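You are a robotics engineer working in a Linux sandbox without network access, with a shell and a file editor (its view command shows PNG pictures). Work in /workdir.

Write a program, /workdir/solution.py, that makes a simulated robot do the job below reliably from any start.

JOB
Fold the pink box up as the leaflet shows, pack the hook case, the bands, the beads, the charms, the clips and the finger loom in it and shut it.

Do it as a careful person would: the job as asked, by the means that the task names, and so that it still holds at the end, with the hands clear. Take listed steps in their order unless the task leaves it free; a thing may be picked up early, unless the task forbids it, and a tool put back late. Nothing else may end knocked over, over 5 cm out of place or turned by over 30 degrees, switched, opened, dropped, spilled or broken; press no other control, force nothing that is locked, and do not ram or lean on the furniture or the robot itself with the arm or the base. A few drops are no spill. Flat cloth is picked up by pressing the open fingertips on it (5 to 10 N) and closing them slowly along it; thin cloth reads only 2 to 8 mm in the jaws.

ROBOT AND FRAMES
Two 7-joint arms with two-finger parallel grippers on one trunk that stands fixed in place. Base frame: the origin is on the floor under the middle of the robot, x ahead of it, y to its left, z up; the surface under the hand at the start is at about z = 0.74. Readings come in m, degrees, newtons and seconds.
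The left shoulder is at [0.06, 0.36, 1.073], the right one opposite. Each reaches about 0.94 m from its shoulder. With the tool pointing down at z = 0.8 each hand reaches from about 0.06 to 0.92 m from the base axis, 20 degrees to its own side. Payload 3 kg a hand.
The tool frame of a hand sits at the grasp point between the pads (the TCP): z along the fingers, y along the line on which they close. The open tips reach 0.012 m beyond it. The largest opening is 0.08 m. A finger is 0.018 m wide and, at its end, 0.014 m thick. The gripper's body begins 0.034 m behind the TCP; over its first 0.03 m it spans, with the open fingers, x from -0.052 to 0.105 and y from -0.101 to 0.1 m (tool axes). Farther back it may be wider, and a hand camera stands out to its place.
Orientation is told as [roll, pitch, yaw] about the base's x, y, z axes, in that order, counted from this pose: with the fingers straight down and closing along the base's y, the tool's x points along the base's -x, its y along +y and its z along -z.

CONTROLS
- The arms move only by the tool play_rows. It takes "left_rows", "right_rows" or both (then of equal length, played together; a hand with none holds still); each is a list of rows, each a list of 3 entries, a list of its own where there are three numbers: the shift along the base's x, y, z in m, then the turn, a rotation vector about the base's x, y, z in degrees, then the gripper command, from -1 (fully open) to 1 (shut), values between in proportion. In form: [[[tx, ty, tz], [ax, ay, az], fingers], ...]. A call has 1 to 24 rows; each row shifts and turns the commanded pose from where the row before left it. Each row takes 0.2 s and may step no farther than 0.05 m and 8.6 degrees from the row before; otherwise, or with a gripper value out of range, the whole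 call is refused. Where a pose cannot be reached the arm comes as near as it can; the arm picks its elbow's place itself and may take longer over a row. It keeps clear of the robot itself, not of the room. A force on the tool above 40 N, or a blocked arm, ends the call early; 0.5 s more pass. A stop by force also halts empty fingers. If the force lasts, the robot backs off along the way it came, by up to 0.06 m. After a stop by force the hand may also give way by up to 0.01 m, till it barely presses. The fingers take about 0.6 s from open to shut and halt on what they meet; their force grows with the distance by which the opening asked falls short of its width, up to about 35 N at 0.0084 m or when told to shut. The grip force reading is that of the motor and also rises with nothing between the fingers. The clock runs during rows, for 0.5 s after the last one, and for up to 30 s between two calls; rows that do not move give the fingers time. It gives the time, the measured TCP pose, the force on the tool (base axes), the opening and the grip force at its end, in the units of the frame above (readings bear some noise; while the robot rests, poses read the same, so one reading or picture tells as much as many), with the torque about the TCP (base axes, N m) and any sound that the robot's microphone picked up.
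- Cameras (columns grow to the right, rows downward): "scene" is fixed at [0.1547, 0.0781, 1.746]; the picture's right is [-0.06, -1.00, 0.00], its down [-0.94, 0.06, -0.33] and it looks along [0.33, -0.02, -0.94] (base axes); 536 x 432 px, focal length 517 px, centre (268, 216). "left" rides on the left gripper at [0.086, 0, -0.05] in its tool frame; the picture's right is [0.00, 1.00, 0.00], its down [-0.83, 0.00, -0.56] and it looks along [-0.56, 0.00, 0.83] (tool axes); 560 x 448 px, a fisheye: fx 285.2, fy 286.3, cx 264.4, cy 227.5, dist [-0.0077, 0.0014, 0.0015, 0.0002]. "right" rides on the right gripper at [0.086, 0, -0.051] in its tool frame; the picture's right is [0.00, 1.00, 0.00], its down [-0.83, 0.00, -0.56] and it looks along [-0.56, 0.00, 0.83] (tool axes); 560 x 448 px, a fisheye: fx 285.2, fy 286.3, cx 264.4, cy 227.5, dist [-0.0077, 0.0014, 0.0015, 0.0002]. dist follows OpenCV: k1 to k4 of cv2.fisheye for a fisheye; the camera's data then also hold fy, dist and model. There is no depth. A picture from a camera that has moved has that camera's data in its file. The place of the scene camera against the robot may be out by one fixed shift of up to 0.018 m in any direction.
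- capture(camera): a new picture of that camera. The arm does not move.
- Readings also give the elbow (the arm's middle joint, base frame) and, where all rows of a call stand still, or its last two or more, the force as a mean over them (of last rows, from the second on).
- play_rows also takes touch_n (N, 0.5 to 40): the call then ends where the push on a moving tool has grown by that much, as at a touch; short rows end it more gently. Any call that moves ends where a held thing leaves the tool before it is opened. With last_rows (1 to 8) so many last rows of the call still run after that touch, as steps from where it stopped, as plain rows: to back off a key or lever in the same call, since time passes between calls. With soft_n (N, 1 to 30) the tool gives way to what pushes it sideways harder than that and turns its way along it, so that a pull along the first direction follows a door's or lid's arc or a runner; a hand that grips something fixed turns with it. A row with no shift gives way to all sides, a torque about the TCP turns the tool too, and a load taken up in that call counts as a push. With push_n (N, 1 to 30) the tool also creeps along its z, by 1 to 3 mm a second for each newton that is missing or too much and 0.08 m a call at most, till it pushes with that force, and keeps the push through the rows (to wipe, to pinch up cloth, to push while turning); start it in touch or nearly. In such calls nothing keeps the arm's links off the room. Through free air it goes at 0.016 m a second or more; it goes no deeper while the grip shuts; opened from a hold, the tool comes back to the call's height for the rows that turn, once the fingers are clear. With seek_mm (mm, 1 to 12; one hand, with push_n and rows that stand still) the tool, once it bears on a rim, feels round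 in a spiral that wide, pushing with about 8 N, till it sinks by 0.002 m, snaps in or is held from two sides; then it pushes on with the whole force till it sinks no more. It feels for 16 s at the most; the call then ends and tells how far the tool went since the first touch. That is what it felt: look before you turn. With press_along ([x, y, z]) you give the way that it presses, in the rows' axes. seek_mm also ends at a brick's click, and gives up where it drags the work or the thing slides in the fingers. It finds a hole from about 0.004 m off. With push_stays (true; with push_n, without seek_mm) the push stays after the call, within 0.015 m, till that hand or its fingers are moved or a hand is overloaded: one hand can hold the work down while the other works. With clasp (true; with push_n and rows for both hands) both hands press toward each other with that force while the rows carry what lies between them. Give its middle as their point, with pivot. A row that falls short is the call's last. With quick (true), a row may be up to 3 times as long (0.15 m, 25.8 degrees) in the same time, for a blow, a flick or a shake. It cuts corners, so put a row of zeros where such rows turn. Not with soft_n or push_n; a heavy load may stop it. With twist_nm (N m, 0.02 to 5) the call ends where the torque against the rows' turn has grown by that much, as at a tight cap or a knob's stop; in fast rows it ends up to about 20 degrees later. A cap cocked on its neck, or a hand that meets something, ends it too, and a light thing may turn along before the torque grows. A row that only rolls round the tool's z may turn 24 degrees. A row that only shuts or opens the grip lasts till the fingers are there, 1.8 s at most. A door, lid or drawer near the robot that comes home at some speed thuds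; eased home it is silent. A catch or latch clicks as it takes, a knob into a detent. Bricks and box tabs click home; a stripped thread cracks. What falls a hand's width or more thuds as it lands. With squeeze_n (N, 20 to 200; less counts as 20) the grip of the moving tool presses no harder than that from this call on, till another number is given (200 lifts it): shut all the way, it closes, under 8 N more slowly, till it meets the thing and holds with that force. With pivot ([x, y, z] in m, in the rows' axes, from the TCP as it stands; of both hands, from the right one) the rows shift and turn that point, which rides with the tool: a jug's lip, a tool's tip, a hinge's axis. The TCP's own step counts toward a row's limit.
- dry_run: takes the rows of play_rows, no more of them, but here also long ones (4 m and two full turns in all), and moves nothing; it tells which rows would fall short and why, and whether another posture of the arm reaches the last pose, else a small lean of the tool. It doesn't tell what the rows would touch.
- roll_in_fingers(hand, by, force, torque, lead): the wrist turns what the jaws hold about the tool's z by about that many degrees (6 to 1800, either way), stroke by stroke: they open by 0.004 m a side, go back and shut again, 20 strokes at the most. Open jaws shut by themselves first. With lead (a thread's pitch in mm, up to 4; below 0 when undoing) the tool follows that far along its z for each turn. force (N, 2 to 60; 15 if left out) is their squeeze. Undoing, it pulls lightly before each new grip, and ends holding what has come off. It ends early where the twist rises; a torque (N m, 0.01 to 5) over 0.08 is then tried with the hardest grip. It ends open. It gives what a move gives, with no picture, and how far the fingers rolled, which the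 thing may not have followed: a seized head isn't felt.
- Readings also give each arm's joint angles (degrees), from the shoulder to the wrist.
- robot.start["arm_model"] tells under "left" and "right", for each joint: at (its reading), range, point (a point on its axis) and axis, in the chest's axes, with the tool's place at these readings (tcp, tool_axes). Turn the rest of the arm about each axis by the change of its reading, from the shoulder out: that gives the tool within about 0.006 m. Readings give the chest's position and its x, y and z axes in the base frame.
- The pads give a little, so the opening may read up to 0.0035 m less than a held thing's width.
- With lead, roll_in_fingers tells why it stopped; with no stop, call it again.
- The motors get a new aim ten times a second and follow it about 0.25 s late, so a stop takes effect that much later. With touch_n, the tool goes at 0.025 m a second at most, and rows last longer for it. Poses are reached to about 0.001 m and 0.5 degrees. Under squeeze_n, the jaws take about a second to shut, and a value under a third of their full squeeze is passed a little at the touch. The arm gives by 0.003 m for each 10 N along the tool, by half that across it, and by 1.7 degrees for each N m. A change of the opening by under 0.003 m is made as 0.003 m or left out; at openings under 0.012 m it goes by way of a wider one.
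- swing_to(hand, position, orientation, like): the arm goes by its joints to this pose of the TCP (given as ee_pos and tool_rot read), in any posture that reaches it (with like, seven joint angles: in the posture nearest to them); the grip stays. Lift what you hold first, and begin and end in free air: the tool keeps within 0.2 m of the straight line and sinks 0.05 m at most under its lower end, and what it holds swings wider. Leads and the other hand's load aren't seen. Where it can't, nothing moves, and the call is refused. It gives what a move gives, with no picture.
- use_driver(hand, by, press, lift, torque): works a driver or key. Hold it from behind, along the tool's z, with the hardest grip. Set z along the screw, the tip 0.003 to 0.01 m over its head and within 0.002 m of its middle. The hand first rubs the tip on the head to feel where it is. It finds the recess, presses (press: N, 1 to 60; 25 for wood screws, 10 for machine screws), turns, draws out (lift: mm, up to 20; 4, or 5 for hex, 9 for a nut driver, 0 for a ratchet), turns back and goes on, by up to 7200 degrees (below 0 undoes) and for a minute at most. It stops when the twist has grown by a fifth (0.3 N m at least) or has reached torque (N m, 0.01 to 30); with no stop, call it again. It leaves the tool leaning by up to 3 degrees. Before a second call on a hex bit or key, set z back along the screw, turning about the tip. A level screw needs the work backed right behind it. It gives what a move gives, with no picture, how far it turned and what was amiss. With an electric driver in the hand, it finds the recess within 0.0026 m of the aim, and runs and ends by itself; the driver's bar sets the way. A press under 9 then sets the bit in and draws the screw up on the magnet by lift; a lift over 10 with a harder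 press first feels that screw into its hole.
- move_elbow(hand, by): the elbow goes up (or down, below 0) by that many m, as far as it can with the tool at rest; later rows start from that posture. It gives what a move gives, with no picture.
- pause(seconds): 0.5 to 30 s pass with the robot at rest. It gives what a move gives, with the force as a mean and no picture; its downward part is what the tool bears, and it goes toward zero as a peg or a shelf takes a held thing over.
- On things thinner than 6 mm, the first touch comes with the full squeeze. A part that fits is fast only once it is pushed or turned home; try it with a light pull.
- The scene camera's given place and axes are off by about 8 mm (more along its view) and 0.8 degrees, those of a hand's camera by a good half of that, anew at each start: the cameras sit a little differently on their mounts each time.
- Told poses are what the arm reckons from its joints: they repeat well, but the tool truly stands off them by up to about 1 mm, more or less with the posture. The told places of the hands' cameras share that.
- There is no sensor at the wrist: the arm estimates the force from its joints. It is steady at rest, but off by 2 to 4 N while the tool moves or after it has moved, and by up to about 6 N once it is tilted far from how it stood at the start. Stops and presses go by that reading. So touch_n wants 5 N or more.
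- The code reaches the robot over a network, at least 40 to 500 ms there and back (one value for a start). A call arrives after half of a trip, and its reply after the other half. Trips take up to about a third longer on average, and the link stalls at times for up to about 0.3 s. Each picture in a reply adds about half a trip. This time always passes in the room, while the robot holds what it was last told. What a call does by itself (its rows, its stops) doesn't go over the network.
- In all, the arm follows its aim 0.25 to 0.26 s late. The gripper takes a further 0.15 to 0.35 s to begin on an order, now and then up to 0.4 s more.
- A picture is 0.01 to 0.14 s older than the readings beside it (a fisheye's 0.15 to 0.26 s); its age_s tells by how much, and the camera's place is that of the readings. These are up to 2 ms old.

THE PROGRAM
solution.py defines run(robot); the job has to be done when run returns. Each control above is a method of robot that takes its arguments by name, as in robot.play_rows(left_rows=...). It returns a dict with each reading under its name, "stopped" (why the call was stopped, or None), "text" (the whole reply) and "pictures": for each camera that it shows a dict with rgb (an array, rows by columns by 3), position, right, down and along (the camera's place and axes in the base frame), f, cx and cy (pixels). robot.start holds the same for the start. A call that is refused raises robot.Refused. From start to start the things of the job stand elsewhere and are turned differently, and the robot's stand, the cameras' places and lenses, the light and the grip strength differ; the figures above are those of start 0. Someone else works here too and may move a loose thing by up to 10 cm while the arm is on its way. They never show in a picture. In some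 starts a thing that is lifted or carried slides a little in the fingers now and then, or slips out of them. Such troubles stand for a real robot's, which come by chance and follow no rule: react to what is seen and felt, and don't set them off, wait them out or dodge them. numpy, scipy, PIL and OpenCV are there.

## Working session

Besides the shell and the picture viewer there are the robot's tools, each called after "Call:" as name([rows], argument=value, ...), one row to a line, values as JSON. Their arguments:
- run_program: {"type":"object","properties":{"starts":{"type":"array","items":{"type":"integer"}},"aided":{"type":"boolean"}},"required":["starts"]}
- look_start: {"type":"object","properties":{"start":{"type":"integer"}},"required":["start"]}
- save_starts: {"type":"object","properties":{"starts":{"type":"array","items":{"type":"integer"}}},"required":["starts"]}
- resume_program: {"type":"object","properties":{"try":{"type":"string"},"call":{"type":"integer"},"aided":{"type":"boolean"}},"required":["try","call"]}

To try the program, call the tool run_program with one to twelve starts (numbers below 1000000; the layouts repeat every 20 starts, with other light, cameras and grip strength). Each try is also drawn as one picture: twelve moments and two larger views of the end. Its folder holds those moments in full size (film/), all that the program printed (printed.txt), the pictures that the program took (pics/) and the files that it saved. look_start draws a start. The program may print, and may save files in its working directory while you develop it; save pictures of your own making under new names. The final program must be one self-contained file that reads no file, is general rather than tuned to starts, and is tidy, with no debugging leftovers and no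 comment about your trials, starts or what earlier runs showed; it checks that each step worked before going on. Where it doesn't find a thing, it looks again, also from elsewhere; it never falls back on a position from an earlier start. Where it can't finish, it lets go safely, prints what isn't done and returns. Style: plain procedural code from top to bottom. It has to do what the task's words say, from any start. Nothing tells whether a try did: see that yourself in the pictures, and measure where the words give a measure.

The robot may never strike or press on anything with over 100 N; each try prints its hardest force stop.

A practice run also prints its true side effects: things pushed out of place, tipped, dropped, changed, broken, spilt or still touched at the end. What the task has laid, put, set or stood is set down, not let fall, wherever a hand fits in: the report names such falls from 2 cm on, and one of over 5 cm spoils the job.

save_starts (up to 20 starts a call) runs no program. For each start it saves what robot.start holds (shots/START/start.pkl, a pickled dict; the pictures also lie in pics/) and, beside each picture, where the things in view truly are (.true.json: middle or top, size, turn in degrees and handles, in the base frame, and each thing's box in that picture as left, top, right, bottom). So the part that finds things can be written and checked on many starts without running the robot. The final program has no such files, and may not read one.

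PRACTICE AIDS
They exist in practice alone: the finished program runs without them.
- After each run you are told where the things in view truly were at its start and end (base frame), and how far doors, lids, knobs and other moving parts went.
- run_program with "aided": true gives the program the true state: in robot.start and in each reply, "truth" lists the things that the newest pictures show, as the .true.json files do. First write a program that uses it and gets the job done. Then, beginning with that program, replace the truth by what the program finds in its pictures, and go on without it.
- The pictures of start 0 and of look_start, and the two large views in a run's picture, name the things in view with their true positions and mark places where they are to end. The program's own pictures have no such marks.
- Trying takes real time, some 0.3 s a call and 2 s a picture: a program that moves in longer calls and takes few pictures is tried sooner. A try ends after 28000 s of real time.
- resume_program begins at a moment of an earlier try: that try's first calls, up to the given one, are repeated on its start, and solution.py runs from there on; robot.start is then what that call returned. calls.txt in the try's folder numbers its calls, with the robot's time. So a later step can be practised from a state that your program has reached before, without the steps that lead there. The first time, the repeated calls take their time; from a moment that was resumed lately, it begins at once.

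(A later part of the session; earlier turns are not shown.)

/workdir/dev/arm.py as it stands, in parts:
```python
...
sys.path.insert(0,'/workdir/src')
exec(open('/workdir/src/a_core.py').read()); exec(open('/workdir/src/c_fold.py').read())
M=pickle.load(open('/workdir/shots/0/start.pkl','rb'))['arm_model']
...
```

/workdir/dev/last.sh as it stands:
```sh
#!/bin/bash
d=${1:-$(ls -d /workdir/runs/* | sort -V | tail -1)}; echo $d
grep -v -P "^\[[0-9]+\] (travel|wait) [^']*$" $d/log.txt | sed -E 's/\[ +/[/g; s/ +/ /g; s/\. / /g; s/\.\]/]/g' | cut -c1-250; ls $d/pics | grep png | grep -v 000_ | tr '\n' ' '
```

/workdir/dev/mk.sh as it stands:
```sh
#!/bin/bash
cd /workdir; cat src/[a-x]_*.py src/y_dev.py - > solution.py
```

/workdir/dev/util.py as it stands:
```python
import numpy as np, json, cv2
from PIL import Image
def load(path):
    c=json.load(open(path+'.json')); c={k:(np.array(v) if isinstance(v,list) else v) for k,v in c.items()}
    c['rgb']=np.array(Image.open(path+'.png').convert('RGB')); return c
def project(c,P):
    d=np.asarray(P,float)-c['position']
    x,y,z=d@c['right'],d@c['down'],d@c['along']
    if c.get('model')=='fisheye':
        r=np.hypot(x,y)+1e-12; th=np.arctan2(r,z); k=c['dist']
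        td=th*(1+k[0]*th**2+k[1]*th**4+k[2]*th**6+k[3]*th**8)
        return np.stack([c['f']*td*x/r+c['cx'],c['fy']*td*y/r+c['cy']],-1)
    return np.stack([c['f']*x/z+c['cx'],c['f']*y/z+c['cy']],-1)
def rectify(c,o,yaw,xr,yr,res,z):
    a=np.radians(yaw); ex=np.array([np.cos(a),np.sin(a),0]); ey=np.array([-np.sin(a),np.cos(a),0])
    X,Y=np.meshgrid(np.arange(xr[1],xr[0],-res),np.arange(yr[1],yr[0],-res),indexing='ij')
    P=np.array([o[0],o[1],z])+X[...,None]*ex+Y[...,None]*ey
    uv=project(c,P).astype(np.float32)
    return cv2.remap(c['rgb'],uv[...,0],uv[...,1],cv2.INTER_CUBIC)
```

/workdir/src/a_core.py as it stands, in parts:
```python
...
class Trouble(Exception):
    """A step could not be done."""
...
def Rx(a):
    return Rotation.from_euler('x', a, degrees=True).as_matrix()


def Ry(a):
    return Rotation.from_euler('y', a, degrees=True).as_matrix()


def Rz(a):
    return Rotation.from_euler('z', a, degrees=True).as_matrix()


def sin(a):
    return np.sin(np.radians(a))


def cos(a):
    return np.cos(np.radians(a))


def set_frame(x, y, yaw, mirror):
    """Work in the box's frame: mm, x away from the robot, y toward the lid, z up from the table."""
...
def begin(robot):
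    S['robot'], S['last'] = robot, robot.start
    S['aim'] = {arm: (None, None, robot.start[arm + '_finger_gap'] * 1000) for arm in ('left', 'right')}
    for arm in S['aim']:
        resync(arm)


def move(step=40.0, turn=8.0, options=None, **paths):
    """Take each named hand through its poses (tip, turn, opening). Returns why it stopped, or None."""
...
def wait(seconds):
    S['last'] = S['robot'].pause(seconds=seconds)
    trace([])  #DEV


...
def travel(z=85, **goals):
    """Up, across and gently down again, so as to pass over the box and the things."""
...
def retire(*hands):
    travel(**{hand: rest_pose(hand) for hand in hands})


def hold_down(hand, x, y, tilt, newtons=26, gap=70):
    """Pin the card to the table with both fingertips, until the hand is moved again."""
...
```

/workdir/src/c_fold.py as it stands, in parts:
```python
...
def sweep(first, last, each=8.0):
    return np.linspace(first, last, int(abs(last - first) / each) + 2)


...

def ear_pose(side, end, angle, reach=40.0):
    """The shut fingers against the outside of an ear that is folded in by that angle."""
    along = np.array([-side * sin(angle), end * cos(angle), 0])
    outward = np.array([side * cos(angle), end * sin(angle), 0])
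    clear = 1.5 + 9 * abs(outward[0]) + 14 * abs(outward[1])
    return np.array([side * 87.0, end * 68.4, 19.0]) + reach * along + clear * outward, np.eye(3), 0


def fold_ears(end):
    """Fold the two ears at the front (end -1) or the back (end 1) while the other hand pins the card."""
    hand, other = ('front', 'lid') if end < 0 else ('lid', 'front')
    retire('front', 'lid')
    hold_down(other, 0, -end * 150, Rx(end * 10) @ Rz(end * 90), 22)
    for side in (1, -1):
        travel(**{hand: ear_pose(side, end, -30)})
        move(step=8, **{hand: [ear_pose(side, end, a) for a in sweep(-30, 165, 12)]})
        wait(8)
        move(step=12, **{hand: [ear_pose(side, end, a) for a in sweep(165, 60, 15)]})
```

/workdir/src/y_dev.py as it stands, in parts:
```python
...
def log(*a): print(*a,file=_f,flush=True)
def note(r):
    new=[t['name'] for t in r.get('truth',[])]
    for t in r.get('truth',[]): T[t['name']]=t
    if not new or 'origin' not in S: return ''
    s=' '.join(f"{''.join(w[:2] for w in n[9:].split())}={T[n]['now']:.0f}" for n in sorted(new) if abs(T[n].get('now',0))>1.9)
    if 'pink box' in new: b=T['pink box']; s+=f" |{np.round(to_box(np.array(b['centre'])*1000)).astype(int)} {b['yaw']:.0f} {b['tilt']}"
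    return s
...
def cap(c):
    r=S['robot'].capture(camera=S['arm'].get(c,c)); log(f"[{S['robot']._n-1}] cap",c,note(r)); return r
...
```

Call:
resume_program(try="runs/027_start0", call=30, aided=true)

```text
start 0: the program ran to its end; ended at 190 s after 30 calls; force stops 1, the hardest at 41 N; side effects: none; picture: runs/028_start0/film.png
truly, at the start (base frame, m): pink box middle [0.547, -0.035, 0.741], turned -3.0 degrees; hook case middle [0.468, -0.328, 0.748], turned 177.0 degrees; pink box inside top [0.547, -0.034, 0.743], turned -3.0 degrees; bands middle [0.43, 0.358, 0.75], turned -51.0 degrees; beads middle [0.73, 0.337, 0.75], turned 147.0 degrees; charms middle [0.5, 0.336, 0.75], turned 171.0 degrees; clips middle [0.497, -0.255, 0.748], turned -115.0 degrees; finger loom middle [0.58, -0.271, 0.751], turned -18.0 degrees; pink box wall top middle [0.54, -0.157, 0.741], turned to -0.0 degrees (shut 90.0, open 0.0); pink box inner wall middle [0.538, -0.184, 0.741], turned to 0.0 degrees (shut 90.0, open 0.0); pink box front wall middle [0.541, -0.13, 0.741], turned to -0.0 degrees (shut 90.0, open 0.0); pink box lid flap middle [0.563, 0.235, 0.741], turned to 0.0 degrees (shut 90.0, open 0.0); pink box left front ear middle [0.436, -0.126, 0.741], turned to -0.0 degrees (shut 90.0, open 0.0); pink box right front ear middle [0.646, -0.139, 0.741], turned to -0.0 degrees (shut 90.0, open 0.0); pink box lid middle [0.558, 0.15, 0.741], turned to 0.0 degrees (shut 90.0, open 0.0); pink box left side middle [0.442, -0.029, 0.741], turned to -0.0 degrees (shut 90.0, open 0.0)
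truly, at the end (base frame, m): pink box middle [0.492, 0.014, 0.742], turned -11.0 degrees; hook case middle [0.468, -0.328, 0.748], turned 177.0 degrees; pink box inside top [0.492, 0.016, 0.743], turned -11.0 degrees; bands middle [0.43, 0.358, 0.75], turned -51.0 degrees; beads middle [0.73, 0.337, 0.75], turned 147.0 degrees; charms middle [0.501, 0.338, 0.75], turned 173.0 degrees; clips middle [0.497, -0.255, 0.748], turned -115.0 degrees; finger loom middle [0.58, -0.271, 0.751], turned -18.0 degrees; pink box lid flap middle [0.542, 0.28, 0.742], turned to 0.3 degrees (shut 90.0, open 0.0); pink box lid middle [0.526, 0.196, 0.741], turned to 0.0 degrees (shut 90.0, open 0.0); pink box right lid wing middle [0.62, 0.181, 0.742], turned to 0.9 degrees (shut 90.0, open 0.0); pink box inner wall middle [0.464, -0.132, 0.742], turned to 1.2 degrees (shut 90.0, open 0.0); pink box right front ear middle [0.548, -0.094, 0.767], turned to 19.8 degrees (shut 90.0, open 0.0); pink box left lid wing middle [0.434, 0.217, 0.742], turned to 1.2 degrees (shut 90.0, open 0.0); pink box wall top middle [0.469, -0.106, 0.742], turned to 0.5 degrees (shut 90.0, open 0.0); pink box right back ear middle [0.593, 0.091, 0.765], turned to 0.7 degrees (shut 90.0, open 0.0)
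truly, parts that move: pink box wall top turns from 90 (shut) to 0 (open) degrees: -0 at the start, -0 to 1.2 on the way, 0.5 at the end; pink box inner wall turns from 90 (shut) to 0 (open) degrees: 0 at the start, 0 to 1.4 on the way, 1.2 at the end; pink box front wall turns from 90 (shut) to 0 (open) degrees: -0 at the start, -1.9 to -0 on the way, -1 at the end; pink box lid flap turns from 90 (shut) to 0 (open) degrees: 0 at the start, 0 to 0.3 on the way, 0.3 at the end; pink box left front ear turns from 90 (shut) to 0 (open) degrees: -0 at the start, -4.7 to -0 on the way, -0.9 at the end; pink box right front ear turns from 90 (shut) to 0 (open) degrees: -0 at the start, -3 to 33.9 on the way, 19.8 at the end; pink box lid turns from 90 (shut) to 0 (open) degrees: 0 at the start, 0 to 0.1 on the way, 0 at the end; pink box left side turns from 90 (shut) to 0 (open) degrees: -0 at the start, -0 to 137.9 on the way, 81 at the end
```

```bash
cd /workdir; dev/last.sh
```

```text
/workdir/runs/028_start0
[3] hold_down l[0.9 149.8 4.7] F[-2 4 14] g70 |[0 0 1] -3 0
[4] hold_down l[0.9 149.8 4.5] F[-4 6 22] g70 |[0 0 1] -3 0
[6] fold_ears f[53.5 -96.9 23.5] F[1 1 0] g0 ['stopped in row 21 (right hand): the force on the tool passed its limit at 41 N (the readings are from after the stop); the commanded pose is now the measured on'] rifrea=34 |[-14 19 2] -6 0
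[8] fold_ears f[61.2 -105.2 19.5] F[1 0 0] g0 rifrea=20 |[-30 54 2] -9 0
[10] fold_ears f[-43.9 -61 19.3] F[1 -2 -2] g0 rifrea=20 |[-29 55 2] -9 0
[11] fold_ears f[-62.9 -34.3 19.1] F[2 0 0] g0 rifrea=20 |[-29 55 2] -9 0
[13] fold_ears f[-61.2 -105.1 19.4] F[0 1 -1] g0 |[-29 55 2] -9 0
[14] cap scene |[-29 55 2] -9 0
[17] hold_down f[1.3 -151.1 0.6] F[-1 1 5] g70 rifrea=20 |[-29 55 2] -9 0
[18] hold_down f[1.3 -151.1 0.6] F[-4 -1 20] g70 rifrea=20 |[-29 55 2] -9 0
[20] fold_ears l[45.2 64.7 28.4] F[1 2 -1] g0 rifrea=20 risi=81 |[-62 46 2] -11 0
[21] fold_ears l[64.1 36.7 28 ] F[1 2 -1] g0 rifrea=20 risi=81 |[-62 46 2] -11 0
[23] fold_ears l[62.6 107.8 28.3] F[1 0 -1] g0 rifrea=20 risi=81 |[-62 46 2] -11 0
[25] fold_ears l[-43.6 64.1 27.8] F[1 1 -2] g0 lesi=81 rifrea=20 risi=81 |[-62 46 2] -11 0
[26] fold_ears l[-62.9 36.7 28.1] F[2 2 -1] g0 lesi=81 rifrea=20 risi=81 |[-62 46 2] -11 0
[28] fold_ears l[-60.9 108 27.8] F[1 0 0] g0 lesi=81 rifrea=20 risi=81 |[-62 46 2] -11 0
[30] cap scene rifrea=20 |[-62 46 2] -11 0
063_scene.png 084_scene.png 
```

View /workdir/runs/028_start0/film.png

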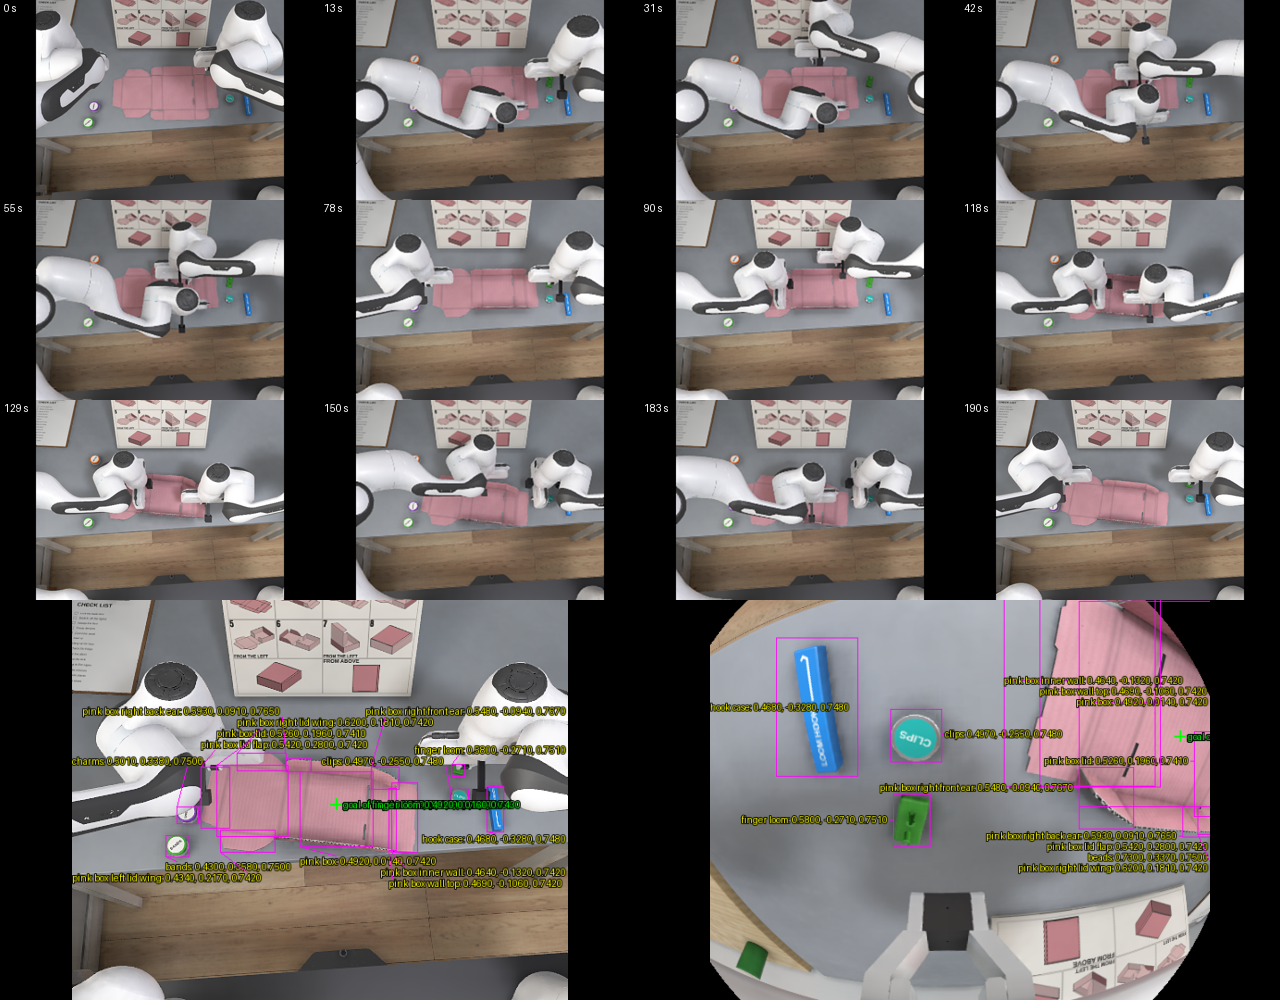

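```bash
cd /workdir; sed -n 1,12p runs/028_start0/log.txt | cut -c1-200; ls runs/028_start0 runs/028_start0/film
```

```text
[1] travel f[ -19.9 -200.6  130.5] F[ 1 -1  0] g0 l[-19.5 280.1 130.1] F[1 1 0] g0   |[0 0 1] -3 0
[2] travel l[  0.9 149.4  11.1] F[ 2 -1  1] g70   |[0 0 1] -3 0
[3] hold_down l[  0.9 149.8   4.7] F[-2  4 14] g70   |[0 0 1] -3 0
[4] hold_down l[  0.9 149.8   4.5] F[-4  6 22] g70   |[0 0 1] -3 0
[5] travel f[120.7 -95.4  19.6] F[ 1 -1  1] g0  risi=81 |[0 0 2] -3 0
[6] fold_ears f[ 53.5 -96.9  23.5] F[1 1 0] g0 ['stopped in row 21 (right hand): the force on the tool passed its limit at 41 N (the readings are from after the stop); the commanded pose is now the me
[7] wait  rifrea=24 |[-19  22   2] -8 0
[8] fold_ears f[  61.2 -105.2   19.5] F[1 0 0] g0  rifrea=20 |[-30  54   2] -9 0
[9] travel f[-120.6  -96.2   18.7] F[1 0 0] g0   |[-29  55   2] -9 0
[10] fold_ears f[-43.9 -61.   19.3] F[ 1 -2 -2] g0  rifrea=20 |[-29  55   2] -9 0
[11] fold_ears f[-62.9 -34.3  19.1] F[2 0 0] g0  rifrea=20 |[-29  55   2] -9 0
[12] wait  rifrea=20 |[-29  55   2] -9 0
runs/028_start0:
calls.txt
film
film.png
joints.txt
log.txt
pics
printed.txt
solution.py

runs/028_start0/film:
00_0s.png
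01_13s.png
02_31s.png
03_42s.png
04_55s.png
05_78s.png
06_90s.png
07_118s.png
08_129s.png
09_150s.png
10_183s.png
11_190s.png
```

```bash
cd /workdir; python - <<'E'
s=open('src/c_fold.py').read()
i=s.index('def ear_pose')
s=s[:i]+'''def ear_pose(side, end, angle, reach=40.0):
    """The shut fingers low against the outside of an ear that is folded in by that angle."""
    along = np.array([-side * sin(angle), end * cos(angle), 0])
    outward = np.array([side * cos(angle), end * sin(angle), 0])
    yaw = Rz(side * end * np.interp(angle, [0, 30, 60, 100], [0, 30, 30, 0]))
    clear = 1.5 + np.abs(outward @ yaw) @ [9, 14, 0]
    tip = np.array([side * 84.0, end * 68.4, np.interp(angle, [0, 90], [11, 17])]) + reach * along + clear * outward
    return tip, Ry(side * np.interp(angle, [60, 120], [9, -5])) @ yaw, 0


def fold_ears(end):
    """Fold the two ears at the front (end -1) or the back (end 1) while the other hand pins the card."""
    hand, other = ('front', 'lid') if end < 0 else ('lid', 'front')
    retire('front', 'lid')
    hold_down(other, 0, -end * 150, Rx(end * 10) @ Rz(end * 90), 22)
    for side in (1, -1):
        travel(**{hand: ear_pose(side, end, -25)})
        for a0,a1 in ((-25,30),(30,60),(60,100),(100,150)):
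            if move(step=8, **{hand: [ear_pose(side, end, a) for a in sweep(a0, a1, 12)]}): raise Trouble('x')
        wait(8)
        move(step=12, **{hand: [ear_pose(side, end, a) for a in sweep(150, 60, 15)]})
'''
open('src/c_fold.py','w').write(s)
E
dev/mk.sh <<'E'
def run(robot):
    begin(robot); note(robot.start); set_frame(551,-35,-3.2,1)
    fold_ears(-1)
    cap('scene')
    fold_ears(1)
    retire('front','lid')
    cap('scene'); cap('front'); cap('lid')
E
```

```text
(no output)
```

Call:
resume_program(try="runs/027_start0", call=30, aided=true)

```text
start 0: the program crashed; ended at 97 s after 8 calls; force stops 1, the hardest at 40 N; side effects: kit box lid is still touched; kit box right front ear is still touched; picture: runs/029_start0/film.png
truly, at the start (base frame, m): pink box middle [0.547, -0.035, 0.741], turned -3.0 degrees; hook case middle [0.468, -0.328, 0.748], turned 177.0 degrees; pink box inside top [0.547, -0.034, 0.743], turned -3.0 degrees; bands middle [0.43, 0.358, 0.75], turned -51.0 degrees; beads middle [0.73, 0.337, 0.75], turned 147.0 degrees; charms middle [0.5, 0.336, 0.75], turned 171.0 degrees; clips middle [0.497, -0.255, 0.748], turned -115.0 degrees; finger loom middle [0.58, -0.271, 0.751], turned -18.0 degrees; pink box wall top middle [0.54, -0.157, 0.741], turned to -0.0 degrees (shut 90.0, open 0.0); pink box inner wall middle [0.538, -0.184, 0.741], turned to 0.0 degrees (shut 90.0, open 0.0); pink box front wall middle [0.541, -0.13, 0.741], turned to -0.0 degrees (shut 90.0, open 0.0); pink box lid flap middle [0.563, 0.235, 0.741], turned to 0.0 degrees (shut 90.0, open 0.0); pink box left front ear middle [0.436, -0.126, 0.741], turned to -0.0 degrees (shut 90.0, open 0.0); pink box right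 front ear middle [0.646, -0.139, 0.741], turned to -0.0 degrees (shut 90.0, open 0.0); pink box lid middle [0.558, 0.15, 0.741], turned to 0.0 degrees (shut 90.0, open 0.0); pink box left side middle [0.442, -0.029, 0.741], turned to -0.0 degrees (shut 90.0, open 0.0)
truly, at the end (base frame, m): pink box middle [0.533, -0.017, 0.743], turned -8.0 degrees; hook case middle [0.468, -0.328, 0.748], turned 177.0 degrees; pink box inside top [0.533, -0.015, 0.744], turned -8.0 degrees; bands middle [0.43, 0.358, 0.75], turned -51.0 degrees; beads middle [0.73, 0.337, 0.75], turned 147.0 degrees; charms middle [0.5, 0.336, 0.75], turned 171.0 degrees; clips middle [0.497, -0.255, 0.748], turned -115.0 degrees; finger loom middle [0.58, -0.271, 0.751], turned -18.0 degrees; pink box right front ear middle [0.585, -0.118, 0.768], turned to 32.3 degrees (shut 90.0, open 0.0); pink box back wall middle [0.546, 0.078, 0.742], turned to 0.9 degrees (shut 90.0, open 0.0); pink box lid middle [0.559, 0.167, 0.741], turned to 0.0 degrees (shut 90.0, open 0.0); pink box right back ear middle [0.628, 0.066, 0.765], turned to -1.2 degrees (shut 90.0, open 0.0); pink box front wall middle [0.519, -0.111, 0.743], turned to -3.5 degrees (shut 90.0, open 0.0); pink box wall top middle [0.516, -0.138, 0.742], turned to 1.4 degrees (shut 90.0, open 0.0); pink box inner wall middle [0.512, -0.164, 0.742], turned to 1.3 degrees (shut 90.0, open 0.0); pink box right lid wing middle [0.653, 0.156, 0.742], turned to 1.0 degrees (shut 90.0, open 0.0)
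truly, parts that move: pink box wall top turns from 90 (shut) to 0 (open) degrees: -0 at the start, -0 to 1.4 on the way, 1.4 at the end; pink box inner wall turns from 90 (shut) to 0 (open) degrees: 0 at the start, 0 to 1.3 on the way, 1.3 at the end; pink box front wall turns from 90 (shut) to 0 (open) degrees: -0 at the start, -3.6 to -0 on the way, -3.5 at the end; pink box lid flap turns from 90 (shut) to 0 (open) degrees: 0 at the start, 0 to 0 on the way, 0 at the end; pink box left front ear turns from 90 (shut) to 0 (open) degrees: -0 at the start, -1 to -0 on the way, -1 at the end; pink box right front ear turns from 90 (shut) to 0 (open) degrees: -0 at the start, -1.1 to 52.8 on the way, 32.3 at the end; pink box lid turns from 90 (shut) to 0 (open) degrees: 0 at the start, 0 to 0.1 on the way, 0 at the end; pink box left side turns from 90 (shut) to 0 (open) degrees: -0 at the start, -0 to -0 on the way, -0 at the end
Traceback (most recent call last):
  File "solution.py", line 338, in run
    fold_ears(-1)
    ~~~~~~~~~^^^^
  File "solution.py", line 305, in fold_ears
    if move(step=8, **{hand: [ear_pose(side, end, a) for a in sweep(a0, a1, 12)]}): raise Trouble('x')
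                                                                                    ^^^^^^^^^^^^^^^^^^
<run_path>.Trouble: x
```

```bash
cd /workdir; dev/last.sh
```

```text
/workdir/runs/029_start0
[3] hold_down l[0.6 150.1 4.7] F[-2 4 15] g70 |[0 0 1] -3 0
[4] hold_down l[0.6 150.1 4.6] F[-4 5 22] g70 |[0 0 1] -3 0
[6] fold_ears f[73.6 -108.8 14.3] F[1 -2 -1] g0 rifrea=29 |[0 -1 2] -3 0
[7] fold_ears f[57.9 -104.2 16 ] F[3 -2 0] g0 rifrea=53 |[0 -1 3] -3 1
[8] fold_ears f[49 -94 21.4] F[0 -2 1] g0 ['stopped in row 6 (left hand): the force on the tool passed its limit at 40 N (the readings are from after the stop); the commanded pose is now the measured one'] frwa=-4 rifrea=34 |[-19 18 3] -8 1ls: cannot access '/workdir/runs/029_start0/pics': No such file or directory
```

```bash
cd /workdir; python - <<'E'
import json,glob
seen={}
for f in sorted(glob.glob('shots/*/pics/*.true.json')):
    for t in (lambda d:d if isinstance(d,list) else d.get('things',d))(json.load(open(f))):
        if t['name'].startswith('pink') and t['name'] not in seen: seen[t['name']]=t
for n,t in seen.items(): print({k:v for k,v in t.items() if k not in('box',)})
E
```

```text
{'name': 'pink box', 'centre': [0.547, -0.035, 0.741], 'size': [0.163, 0.143, 0.003], 'yaw': -3.0, 'tilt': 0, 'foot_top_z': [0.74, 0.743]}
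{'name': 'pink box inside', 'top': [0.547, -0.034, 0.743], 'size': [0.136, 0.106], 'yaw': -3.0}
{'name': 'pink box wall top', 'centre': [0.54, -0.157, 0.741], 'moves': 'turns', 'axis': [-1.0, 0.06, 0.0], 'pivot': [0.54, -0.154, 0.741], 'now': -0.0, 'shut_open': [90.0, 0.0]}
{'name': 'pink box inner wall', 'centre': [0.538, -0.184, 0.741], 'handles': [[0.537, -0.199, 0.741]], 'moves': 'turns', 'axis': [-1.0, 0.06, 0.0], 'pivot': [0.54, -0.161, 0.741], 'now': 0.0, 'shut_open': [90.0, 0.0]}
{'name': 'pink box front wall', 'centre': [0.541, -0.13, 0.741], 'moves': 'turns', 'axis': [-1.0, 0.06, 0.0], 'pivot': [0.543, -0.107, 0.741], 'now': -0.0, 'shut_open': [90.0, 0.0]}
{'name': 'pink box lid flap', 'centre': [0.563, 0.235, 0.741], 'handles': [[0.564, 0.247, 0.741]], 'moves': 'turns', 'axis': [1.0, -0.06, 0.0], 'pivot': [0.562, 0.216, 0.741], 'now': 0.0, 'shut_open': [90.0, 0.0]}
{'name': 'pink box left front ear', 'centre': [0.436, -0.126, 0.741], 'handles': [[0.445, -0.15, 0.741]], 'moves': 'turns', 'axis': [-1.0, 0.06, 0.0], 'pivot': [0.437, -0.097, 0.741], 'now': -0.0, 'shut_open': [90.0, 0.0]}
{'name': 'pink box right front ear', 'centre': [0.646, -0.139, 0.741], 'handles': [[0.64, -0.161, 0.741]], 'moves': 'turns', 'axis': [-1.0, 0.06, 0.0], 'pivot': [0.649, -0.11, 0.741], 'now': -0.0, 'shut_open': [90.0, 0.0]}
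{'name': 'pink box lid', 'centre': [0.558, 0.15, 0.741], 'moves': 'turns', 'axis': [1.0, -0.06, 0.0], 'pivot': [0.554, 0.083, 0.741], 'now': 0.0, 'shut_open': [90.0, 0.0]}
{'name': 'pink box left side', 'centre': [0.442, -0.029, 0.741], 'moves': 'turns', 'axis': [0.06, 1.0, 0.0], 'pivot': [0.466, -0.031, 0.741], 'now': -0.0, 'shut_open': [90.0, 0.0]}
{'name': 'pink box right lid wing', 'centre': [0.538, 0.257, 0.741], 'handles': [[0.546, 0.272, 0.741]], 'moves': 'turns', 'axis': [0.35, -0.94, 0.0], 'pivot': [0.522, 0.248, 0.741], 'now': 0.0, 'shut_open': [90.0, 0.0]}
{'name': 'pink box right side', 'centre': [0.477, 0.091, 0.741], 'moves': 'turns', 'axis': [-0.38, -0.93, 0.0], 'pivot': [0.455, 0.1, 0.741], 'now': -0.0, 'shut_open': [90.0, 0.0]}
{'name': 'pink box right back ear', 'centre': [0.512, 0.179, 0.741], 'handles': [[0.516, 0.199, 0.741]], 'moves': 'turns', 'axis': [0.93, -0.38, 0.0], 'pivot': [0.503, 0.154, 0.741], 'now': 0.0, 'shut_open': [90.0, 0.0]}
{'name': 'pink box left lid wing', 'centre': [0.363, 0.341, 0.741], 'handles': [[0.355, 0.356, 0.741]], 'moves': 'turns', 'axis': [0.38, 0.93, 0.0], 'pivot': [0.378, 0.332, 0.741], 'now': 0.0, 'shut_open': [90.0, 0.0]}
{'name': 'pink box back wall', 'centre': [0.464, 0.157, 0.741], 'moves': 'turns', 'axis': [1.0, 0.05, 0.0], 'pivot': [0.466, 0.134, 0.741], 'now': -0.0, 'shut_open': [90.0, 0.0]}
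{'name': 'pink box left back ear', 'centre': [0.574, -0.122, 0.741], 'handles': [[0.574, -0.145, 0.741]], 'moves': 'turns', 'axis': [-0.92, -0.4, 0.0], 'pivot': [0.565, -0.098, 0.741], 'now': 0.0, 'shut_open': [90.0, 0.0]}
```

View /workdir/runs/029_start0/film/11_97s.png

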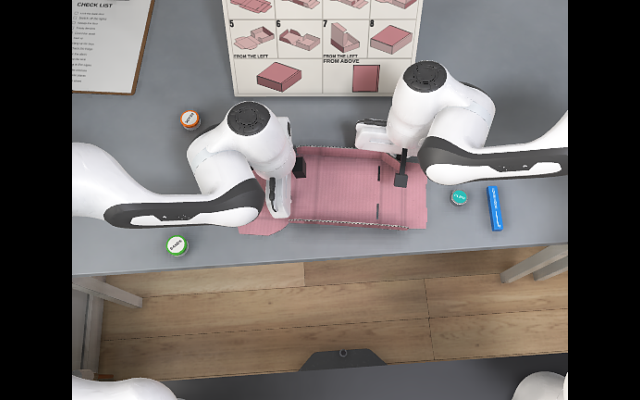

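```bash
cd /workdir; dev/mk.sh <<'E'
def run(robot):
    begin(robot); note(robot.start); set_frame(551,-35,-3.2,1)
    for a in (20,40,50,56,62):
        move(step=6, front=[ear_pose(1,-1,a)])
        cap('front')
        log(T['pink box right front ear'], T.get('pink box right side'))
E
cat > dev/mont.py <<'E'
import sys,glob
from PIL import Image
import numpy as np
d=sys.argv[1]; pat=sys.argv[2]; crop=[int(v) for v in sys.argv[3].split(',')] if len(sys.argv)>3 else None; sc=float(sys.argv[4]) if len(sys.argv)>4 else 1; cols=int(sys.argv[5]) if len(sys.argv)>5 else 3
fs=[f for f in sorted(glob.glob(f'{d}/{pat}.png')) if '/000_' not in f]
ims=[Image.open(f).convert('RGB') for f in fs]
if crop: ims=[i.crop(crop) for i in ims]
ims=[i.resize((int(i.width*sc),int(i.height*sc)),Image.LANCZOS) for i in ims]
w=max(i.width for i in ims);h=max(i.height for i in ims); cols=min(cols,len(ims)); rows=-(-len(ims)//cols)
o=Image.new('RGB',(w*cols,h*rows))
for k,i in enumerate(ims): o.paste(i,(k%cols*w,k//cols*h))
o.save('/workdir/view/m.png'); print([f.split('/')[-1] for f in fs])
E
```

```text
(no output)
```

Call:
resume_program(try="runs/029_start0", call=35, aided=true)

```text
start 0: the program ran to its end; ended at 98 s after 10 calls; force stops 0; side effects: kit box lid is still touched; kit box right front ear is still touched; picture: runs/030_start0/film.png
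truly, at the start (base frame, m): pink box middle [0.547, -0.035, 0.741], turned -3.0 degrees; hook case middle [0.468, -0.328, 0.748], turned 177.0 degrees; pink box inside top [0.547, -0.034, 0.743], turned -3.0 degrees; bands middle [0.43, 0.358, 0.75], turned -51.0 degrees; beads middle [0.73, 0.337, 0.75], turned 147.0 degrees; charms middle [0.5, 0.336, 0.75], turned 171.0 degrees; clips middle [0.497, -0.255, 0.748], turned -115.0 degrees; finger loom middle [0.58, -0.271, 0.751], turned -18.0 degrees; pink box wall top middle [0.54, -0.157, 0.741], turned to -0.0 degrees (shut 90.0, open 0.0); pink box inner wall middle [0.538, -0.184, 0.741], turned to 0.0 degrees (shut 90.0, open 0.0); pink box front wall middle [0.541, -0.13, 0.741], turned to -0.0 degrees (shut 90.0, open 0.0); pink box lid flap middle [0.563, 0.235, 0.741], turned to 0.0 degrees (shut 90.0, open 0.0); pink box left front ear middle [0.436, -0.126, 0.741], turned to -0.0 degrees (shut 90.0, open 0.0); pink box right front ear middle [0.646, -0.139, 0.741], turned to -0.0 degrees (shut 90.0, open 0.0); pink box lid middle [0.558, 0.15, 0.741], turned to 0.0 degrees (shut 90.0, open 0.0); pink box left side middle [0.442, -0.029, 0.741], turned to -0.0 degrees (shut 90.0, open 0.0)
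truly, at the end (base frame, m): pink box middle [0.551, -0.036, 0.744], turned -3.0 degrees; hook case middle [0.468, -0.328, 0.748], turned 177.0 degrees; pink box inside top [0.551, -0.034, 0.746], turned -3.0 degrees; bands middle [0.43, 0.358, 0.75], turned -51.0 degrees; beads middle [0.73, 0.337, 0.75], turned 147.0 degrees; charms middle [0.5, 0.336, 0.75], turned 171.0 degrees; clips middle [0.497, -0.255, 0.748], turned -115.0 degrees; finger loom middle [0.58, -0.271, 0.751], turned -18.0 degrees; pink box right front ear middle [0.602, -0.123, 0.768], turned to 54.4 degrees (shut 90.0, open 0.0); pink box lid middle [0.561, 0.149, 0.741], turned to 0.1 degrees (shut 90.0, open 0.0); pink box back wall middle [0.556, 0.06, 0.741], turned to 2.1 degrees (shut 90.0, open 0.0); pink box front wall middle [0.546, -0.131, 0.746], turned to -5.3 degrees (shut 90.0, open 0.0); pink box wall top middle [0.545, -0.157, 0.744], turned to 0.2 degrees (shut 90.0, open 0.0); pink box inner wall middle [0.543, -0.184, 0.743], turned to 0.1 degrees (shut 90.0, open 0.0); pink box right back ear middle [0.636, 0.056, 0.764], turned to -1.1 degrees (shut 90.0, open 0.0); pink box right lid wing middle [0.656, 0.147, 0.742], turned to 0.2 degrees (shut 90.0, open 0.0)
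truly, parts that move: pink box wall top turns from 90 (shut) to 0 (open) degrees: -0 at the start, -0 to 0.2 on the way, 0.2 at the end; pink box inner wall turns from 90 (shut) to 0 (open) degrees: 0 at the start, 0 to 0.1 on the way, 0.1 at the end; pink box front wall turns from 90 (shut) to 0 (open) degrees: -0 at the start, -5.3 to -0 on the way, -5.3 at the end; pink box lid flap turns from 90 (shut) to 0 (open) degrees: 0 at the start, 0 to 0 on the way, 0 at the end; pink box left front ear turns from 90 (shut) to 0 (open) degrees: -0 at the start, -1 to -0 on the way, -1 at the end; pink box right front ear turns from 90 (shut) to 0 (open) degrees: -0 at the start, -1.1 to 54.4 on the way, 54.4 at the end; pink box lid turns from 90 (shut) to 0 (open) degrees: 0 at the start, 0 to 0.1 on the way, 0.1 at the end; pink box left side turns from 90 (shut) to 0 (open) degrees: -0 at the start, -0 to -0 on the way, -0 at the end
```

```bash
cd /workdir; dev/last.sh; cat runs/029_start0/calls.txt | tail -9; python dev/mont.py runs/030_start0/pics '*right' 80,100,480,400 1
```

```text
/workdir/runs/030_start0
[1] f[80.2 -109.4 11.6] F[2 0 0] g0 rifrea=19 |[0 -1 2] -3 0
[2] cap front rifrea=19 |[0 -1 1] -3 0
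{'name': 'pink box right front ear', 'centre': [0.621, -0.135, 0.766], 'handles': [[0.612, -0.156, 0.762]], 'moves': 'turns', 'axis': [-0.11, 0.01, -0.99], 'pivot': [0.632, -0.108, 0.766], 'now': 19.0, 'shut_open': [90.0, 0.0]} {'name': 'pink box rig
[3] f[67.9 -106.5 13.6] F[1 -1 0] g0 rifrea=38 |[0 -1 2] -3 1
[4] cap front rifrea=38 |[0 -1 2] -3 1
{'name': 'pink box right front ear', 'centre': [0.612, -0.13, 0.768], 'handles': [[0.596, -0.147, 0.764]], 'moves': 'turns', 'axis': [-0.05, -0.01, -1.0], 'pivot': [0.631, -0.108, 0.767], 'now': 37.9, 'shut_open': [90.0, 0.0]} {'name': 'pink box righ
[5] f[62.9 -105.2 13.8] F[0 -1 -1] g0 rifrea=47 |[0 -1 3] -3 1
[6] cap front rifrea=46 |[0 -1 3] -3 1
{'name': 'pink box right front ear', 'centre': [0.607, -0.126, 0.768], 'handles': [[0.59, -0.141, 0.763]], 'moves': 'turns', 'axis': [0.01, -0.02, -1.0], 'pivot': [0.629, -0.107, 0.768], 'now': 46.5, 'shut_open': [90.0, 0.0]} {'name': 'pink box right
[7] f[59.5 -103.8 14.5] F[2 -3 -2] g0 rifrea=52 |[0 -1 3] -3 1
[8] cap front rifrea=52 |[0 -1 3] -3 1
{'name': 'pink box right front ear', 'centre': [0.604, -0.124, 0.768], 'handles': [[0.586, -0.137, 0.763]], 'moves': 'turns', 'axis': [0.06, -0.03, -1.0], 'pivot': [0.628, -0.107, 0.769], 'now': 52.4, 'shut_open': [90.0, 0.0]} {'name': 'pink box righ
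[9] f[57.9 -103 15.5] F[6 -4 -1] g0 bawa=2 frwa=-5 rifrea=54 |[0 -1 4] -3 2
[10] cap front bawa=2 frwa=-5 rifrea=54 |[0 -1 4] -3 2
{'name': 'pink box right front ear', 'centre': [0.602, -0.123, 0.768], 'handles': [[0.584, -0.135, 0.763]], 'moves': 'turns', 'axis': [0.1, -0.04, -0.99], 'pivot': [0.627, -0.107, 0.771], 'now': 54.4, 'shut_open': [90.0, 0.0]} {'name': 'pink box righ
054_right.png 056_right.png 058_right.png 060_right.png 063_right.png 30 77.8 s play_rows
31 79.6 s play_rows
32 83.6 s play_rows
33 85.8 s play_rows
34 87.1 s play_rows
35 89.8 s play_rows
36 93.0 s play_rows
37 94.6 s play_rows
38 96.6 s play_rows
['054_right.png', '056_right.png', '058_right.png', '060_right.png', '063_right.png']
```

View /workdir/view/m.png

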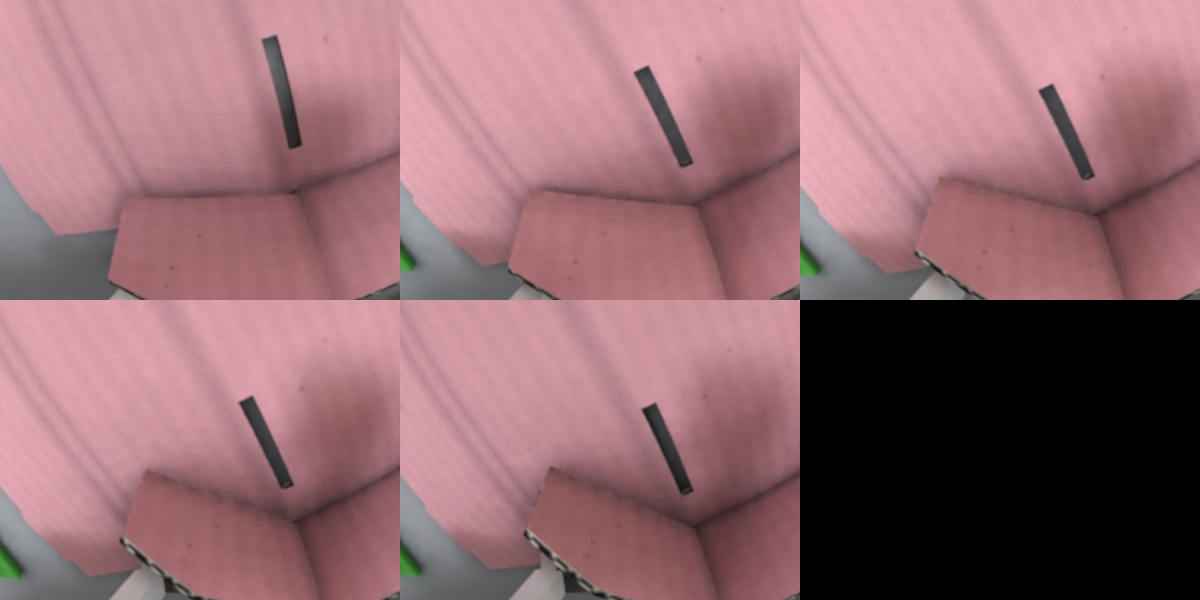

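```bash
cd /workdir; python - <<'E'
s=open('src/c_fold.py').read()
i=s.index('def ear_pose'); j=s.index('def fold_ears')
s=s[:i]+'''def ear_pose(side, end, angle, reach=41.0, gap=30.0):
    """The outer fingertip low against the outside of an ear that is folded in by that angle."""
    along = np.array([-side * sin(angle), end * cos(angle), 0])
    outward = np.array([side * cos(angle), end * sin(angle), 0])
    clear = 1.5 + np.abs(outward) @ [7, 9, 0]
    finger = np.array([side * 84.0, end * 68.4, np.interp(angle, [0, 90], [9, 16])]) + reach * along + clear * outward
    tilt = Ry(side * np.interp(angle, [70, 120], [11, 0]))
    return finger - tilt @ [side * (gap / 2 + 7), 0, 0], tilt @ Rz(-end * 90), gap


'''+s[j:]
s=s.replace("ear_pose(side, end, -25)","ear_pose(side, end, -20)").replace("(-25,30)","(-20,30)")
open('src/c_fold.py','w').write(s)
E
dev/mk.sh <<'E'
def run(robot):
    begin(robot); note(robot.start); set_frame(551,-35,-3.2,1)
    fold_ears(-1)
    cap('scene')
    fold_ears(1)
    retire('front','lid')
    cap('scene'); cap('front'); cap('lid')
E
```

```text
(no output)
```

Call:
resume_program(try="runs/027_start0", call=30, aided=true)

```text
start 0: the program ran to its end; ended at 196 s after 41 calls; force stops 0; side effects: none; picture: runs/031_start0/film.png
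truly, at the start (base frame, m): pink box middle [0.547, -0.035, 0.741], turned -3.0 degrees; hook case middle [0.468, -0.328, 0.748], turned 177.0 degrees; pink box inside top [0.547, -0.034, 0.743], turned -3.0 degrees; bands middle [0.43, 0.358, 0.75], turned -51.0 degrees; beads middle [0.73, 0.337, 0.75], turned 147.0 degrees; charms middle [0.5, 0.336, 0.75], turned 171.0 degrees; clips middle [0.497, -0.255, 0.748], turned -115.0 degrees; finger loom middle [0.58, -0.271, 0.751], turned -18.0 degrees; pink box wall top middle [0.54, -0.157, 0.741], turned to -0.0 degrees (shut 90.0, open 0.0); pink box inner wall middle [0.538, -0.184, 0.741], turned to 0.0 degrees (shut 90.0, open 0.0); pink box front wall middle [0.541, -0.13, 0.741], turned to -0.0 degrees (shut 90.0, open 0.0); pink box lid flap middle [0.563, 0.235, 0.741], turned to 0.0 degrees (shut 90.0, open 0.0); pink box left front ear middle [0.436, -0.126, 0.741], turned to -0.0 degrees (shut 90.0, open 0.0); pink box right front ear middle [0.646, -0.139, 0.741], turned to -0.0 degrees (shut 90.0, open 0.0); pink box lid middle [0.558, 0.15, 0.741], turned to 0.0 degrees (shut 90.0, open 0.0); pink box left side middle [0.442, -0.029, 0.741], turned to -0.0 degrees (shut 90.0, open 0.0)
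truly, at the end (base frame, m): pink box middle [0.552, -0.036, 0.742], turned -3.0 degrees; hook case middle [0.468, -0.328, 0.748], turned 177.0 degrees; pink box inside top [0.552, -0.034, 0.743], turned -3.0 degrees; bands middle [0.43, 0.358, 0.75], turned -51.0 degrees; beads middle [0.73, 0.337, 0.75], turned 147.0 degrees; charms middle [0.5, 0.336, 0.75], turned 171.0 degrees; clips middle [0.497, -0.255, 0.748], turned -115.0 degrees; finger loom middle [0.58, -0.271, 0.751], turned -18.0 degrees; pink box lid flap middle [0.565, 0.234, 0.742], turned to 0.0 degrees (shut 90.0, open 0.0); pink box inner wall middle [0.545, -0.184, 0.741], turned to 0.2 degrees (shut 90.0, open 0.0); pink box wall top middle [0.546, -0.158, 0.742], turned to -0.2 degrees (shut 90.0, open 0.0); pink box lid middle [0.561, 0.149, 0.741], turned to 0.0 degrees (shut 90.0, open 0.0); pink box left front ear middle [0.489, -0.101, 0.772], turned to 89.4 degrees (shut 90.0, open 0.0); pink box front wall middle [0.547, -0.131, 0.742], turned to 0.0 degrees (shut 90.0, open 0.0); pink box left lid wing middle [0.467, 0.157, 0.742], turned to 0.2 degrees (shut 90.0, open 0.0); pink box right front ear middle [0.609, -0.108, 0.773], turned to 87.7 degrees (shut 90.0, open 0.0)
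truly, parts that move: pink box wall top turns from 90 (shut) to 0 (open) degrees: -0 at the start, -0.2 to -0 on the way, -0.2 at the end; pink box inner wall turns from 90 (shut) to 0 (open) degrees: 0 at the start, 0 to 0.2 on the way, 0.2 at the end; pink box front wall turns from 90 (shut) to 0 (open) degrees: -0 at the start, -0 to 0.5 on the way, 0 at the end; pink box lid flap turns from 90 (shut) to 0 (open) degrees: 0 at the start, 0 to 0 on the way, 0 at the end; pink box left front ear turns from 90 (shut) to 0 (open) degrees: -0 at the start, -1 to 151.6 on the way, 89.4 at the end; pink box right front ear turns from 90 (shut) to 0 (open) degrees: -0 at the start, -1.1 to 148.7 on the way, 87.7 at the end; pink box lid turns from 90 (shut) to 0 (open) degrees: 0 at the start, 0 to 0.1 on the way, 0 at the end; pink box left side turns from 90 (shut) to 0 (open) degrees: -0 at the start, -0 to 86.5 on the way, 75.2 at the end
```

```bash
cd /workdir; dev/last.sh
```

```text
/workdir/runs/031_start0
[3] hold_down l[0.6 150.1 4.7] F[-2 4 15] g70 |[0 0 1] -3 0
[4] hold_down l[0.6 150.1 4.6] F[-4 5 22] g70 |[0 0 1] -3 0
[6] fold_ears f[52.8 -111.6 16.6] F[2 -1 -1] g30 rifrea=28 |[0 0 2] -3 0
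[7] fold_ears f[33.2 -100.9 18.8] F[1 0 -1] g30 rifrea=58 |[0 0 1] -3 0
[8] fold_ears f[19.7 -73.7 19.2] F[0 -4 -1] g30 rifrea=104 risi=83 |[0 0 2] -3 1
[9] fold_ears f[30.4 -39.7 17.6] F[-1 -1 0] g30 rifrea=149 risi=75 |[0 -1 1] -3 0
[11] fold_ears f[32.9 -100.7 19.4] F[0 1 0] g30 rifrea=88 |[1 -1 1] -3 0
[13] fold_ears f[-52.9 -110.7 17.1] F[-1 -1 -2] g30 lefrea=27 |[1 -1 2] -3 0
[14] fold_ears f[-33.7 -101.4 19.4] F[1 -2 -1] g30 lefrea=58 rifrea=88 |[1 -1 2] -3 0
[15] fold_ears f[-20.2 -73.4 18.7] F[0 -3 0] g30 lefrea=108 lesi=86 rifrea=88 |[1 -1 3] -3 1
[16] fold_ears f[-31.9 -39.9 17.5] F[2 -1 0] g30 lefrea=152 lesi=76 rifrea=88 |[1 -1 1] -3 0
[18] fold_ears f[-34 -101 19.6] F[3 0 -1] g30 lefrea=90 rifrea=88 |[1 -1 1] -3 0
[19] cap scene lefrea=90 rifrea=88 |[1 -1 1] -3 0
[22] hold_down f[-0.3 -151.3 3.5] F[0 -1 8] g70 lefrea=90 lesi=74 rifrea=88 |[1 -1 2] -3 0
[23] hold_down f[-0.3 -151.3 3.2] F[-2 -3 20] g70 lefrea=90 lesi=74 rifrea=88 |[1 -1 2] -3 0
[25] fold_ears l[53.1 109.9 15.7] F[3 0 -2] g30 ribaea=28 rifrea=88 |[1 -1 2] -3 0
[26] fold_ears l[33.3 99.9 18.1] F[3 3 -2] g30 lefrea=90 ribaea=59 rifrea=88 |[1 -1 2] -3 0
[27] fold_ears l[19.4 73.4 18 ] F[1 3 -1] g30 lefrea=89 ribaea=103 rifrea=88 risi=82 |[1 -1 2] -3 0
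[28] fold_ears l[31.1 39 16.3] F[1 0 -2] g30 lefrea=89 ribaea=149 rifrea=88 risi=74 |[1 -1 2] -3 0
[30] fold_ears l[32.9 99.4 18.3] F[2 0 0] g30 lefrea=89 ribaea=88 rifrea=88 |[1 -1 2] -3 0
[32] fold_ears l[-52.4 110.1 16 ] F[0 2 -1] g30 lebaea=27 lefrea=89 |[1 -1 2] -3 0
[33] fold_ears l[-33.3 100.2 18.3] F[0 3 0] g30 lebaea=58 lefrea=89 ribaea=88 |[1 -1 2] -3 0
[34] fold_ears l[-18.2 72.2 18.2] F[1 2 -1] g30 lebaea=104 lefrea=89 lesi=82 ribaea=88 |[1 -1 2] -3 1
[35] fold_ears l[-29.9 38.8 16.5] F[2 1 0] g30 lebaea=150 lefrea=89 lesi=75 ribaea=88 |[1 0 2] -3 0
[37] fold_ears l[-31.7 100 18 ] F[0 0 0] g30 lebaea=88 lefrea=89 ribaea=88 |[1 0 2] -3 0
[39] cap scene lefrea=89 rifrea=88 |[1 -1 2] -3 0
[40] cap front lefrea=89 rifrea=88 |[1 -1 2] -3 0
[41] cap lid lefrea=89 rifrea=88 |[1 -1 2] -3 0
069_scene.png 094_scene.png 095_right.png 096_left.png 
```

```bash
cd /workdir; python dev/mont.py runs/031_start0/pics '09[56]_*'; python - <<'E'
import sys; sys.path.insert(0,'dev')
from util import *
c=load('start0/pics/000_right') if False else load('shots/0/pics/000_right')
im=rectify(c,(0.547,-0.035),-3.3,(0.04,0.14),(-0.19,0.0),0.0002,0.743)
a=Image.open('view/m.png'); o=Image.new('RGB',(1120,448+im.shape[0])); o.paste(a,(0,0)); o.paste(Image.fromarray(im),(0,448)); o.save('view/m.png')
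E
```

```text
['095_right.png', '096_left.png']
```

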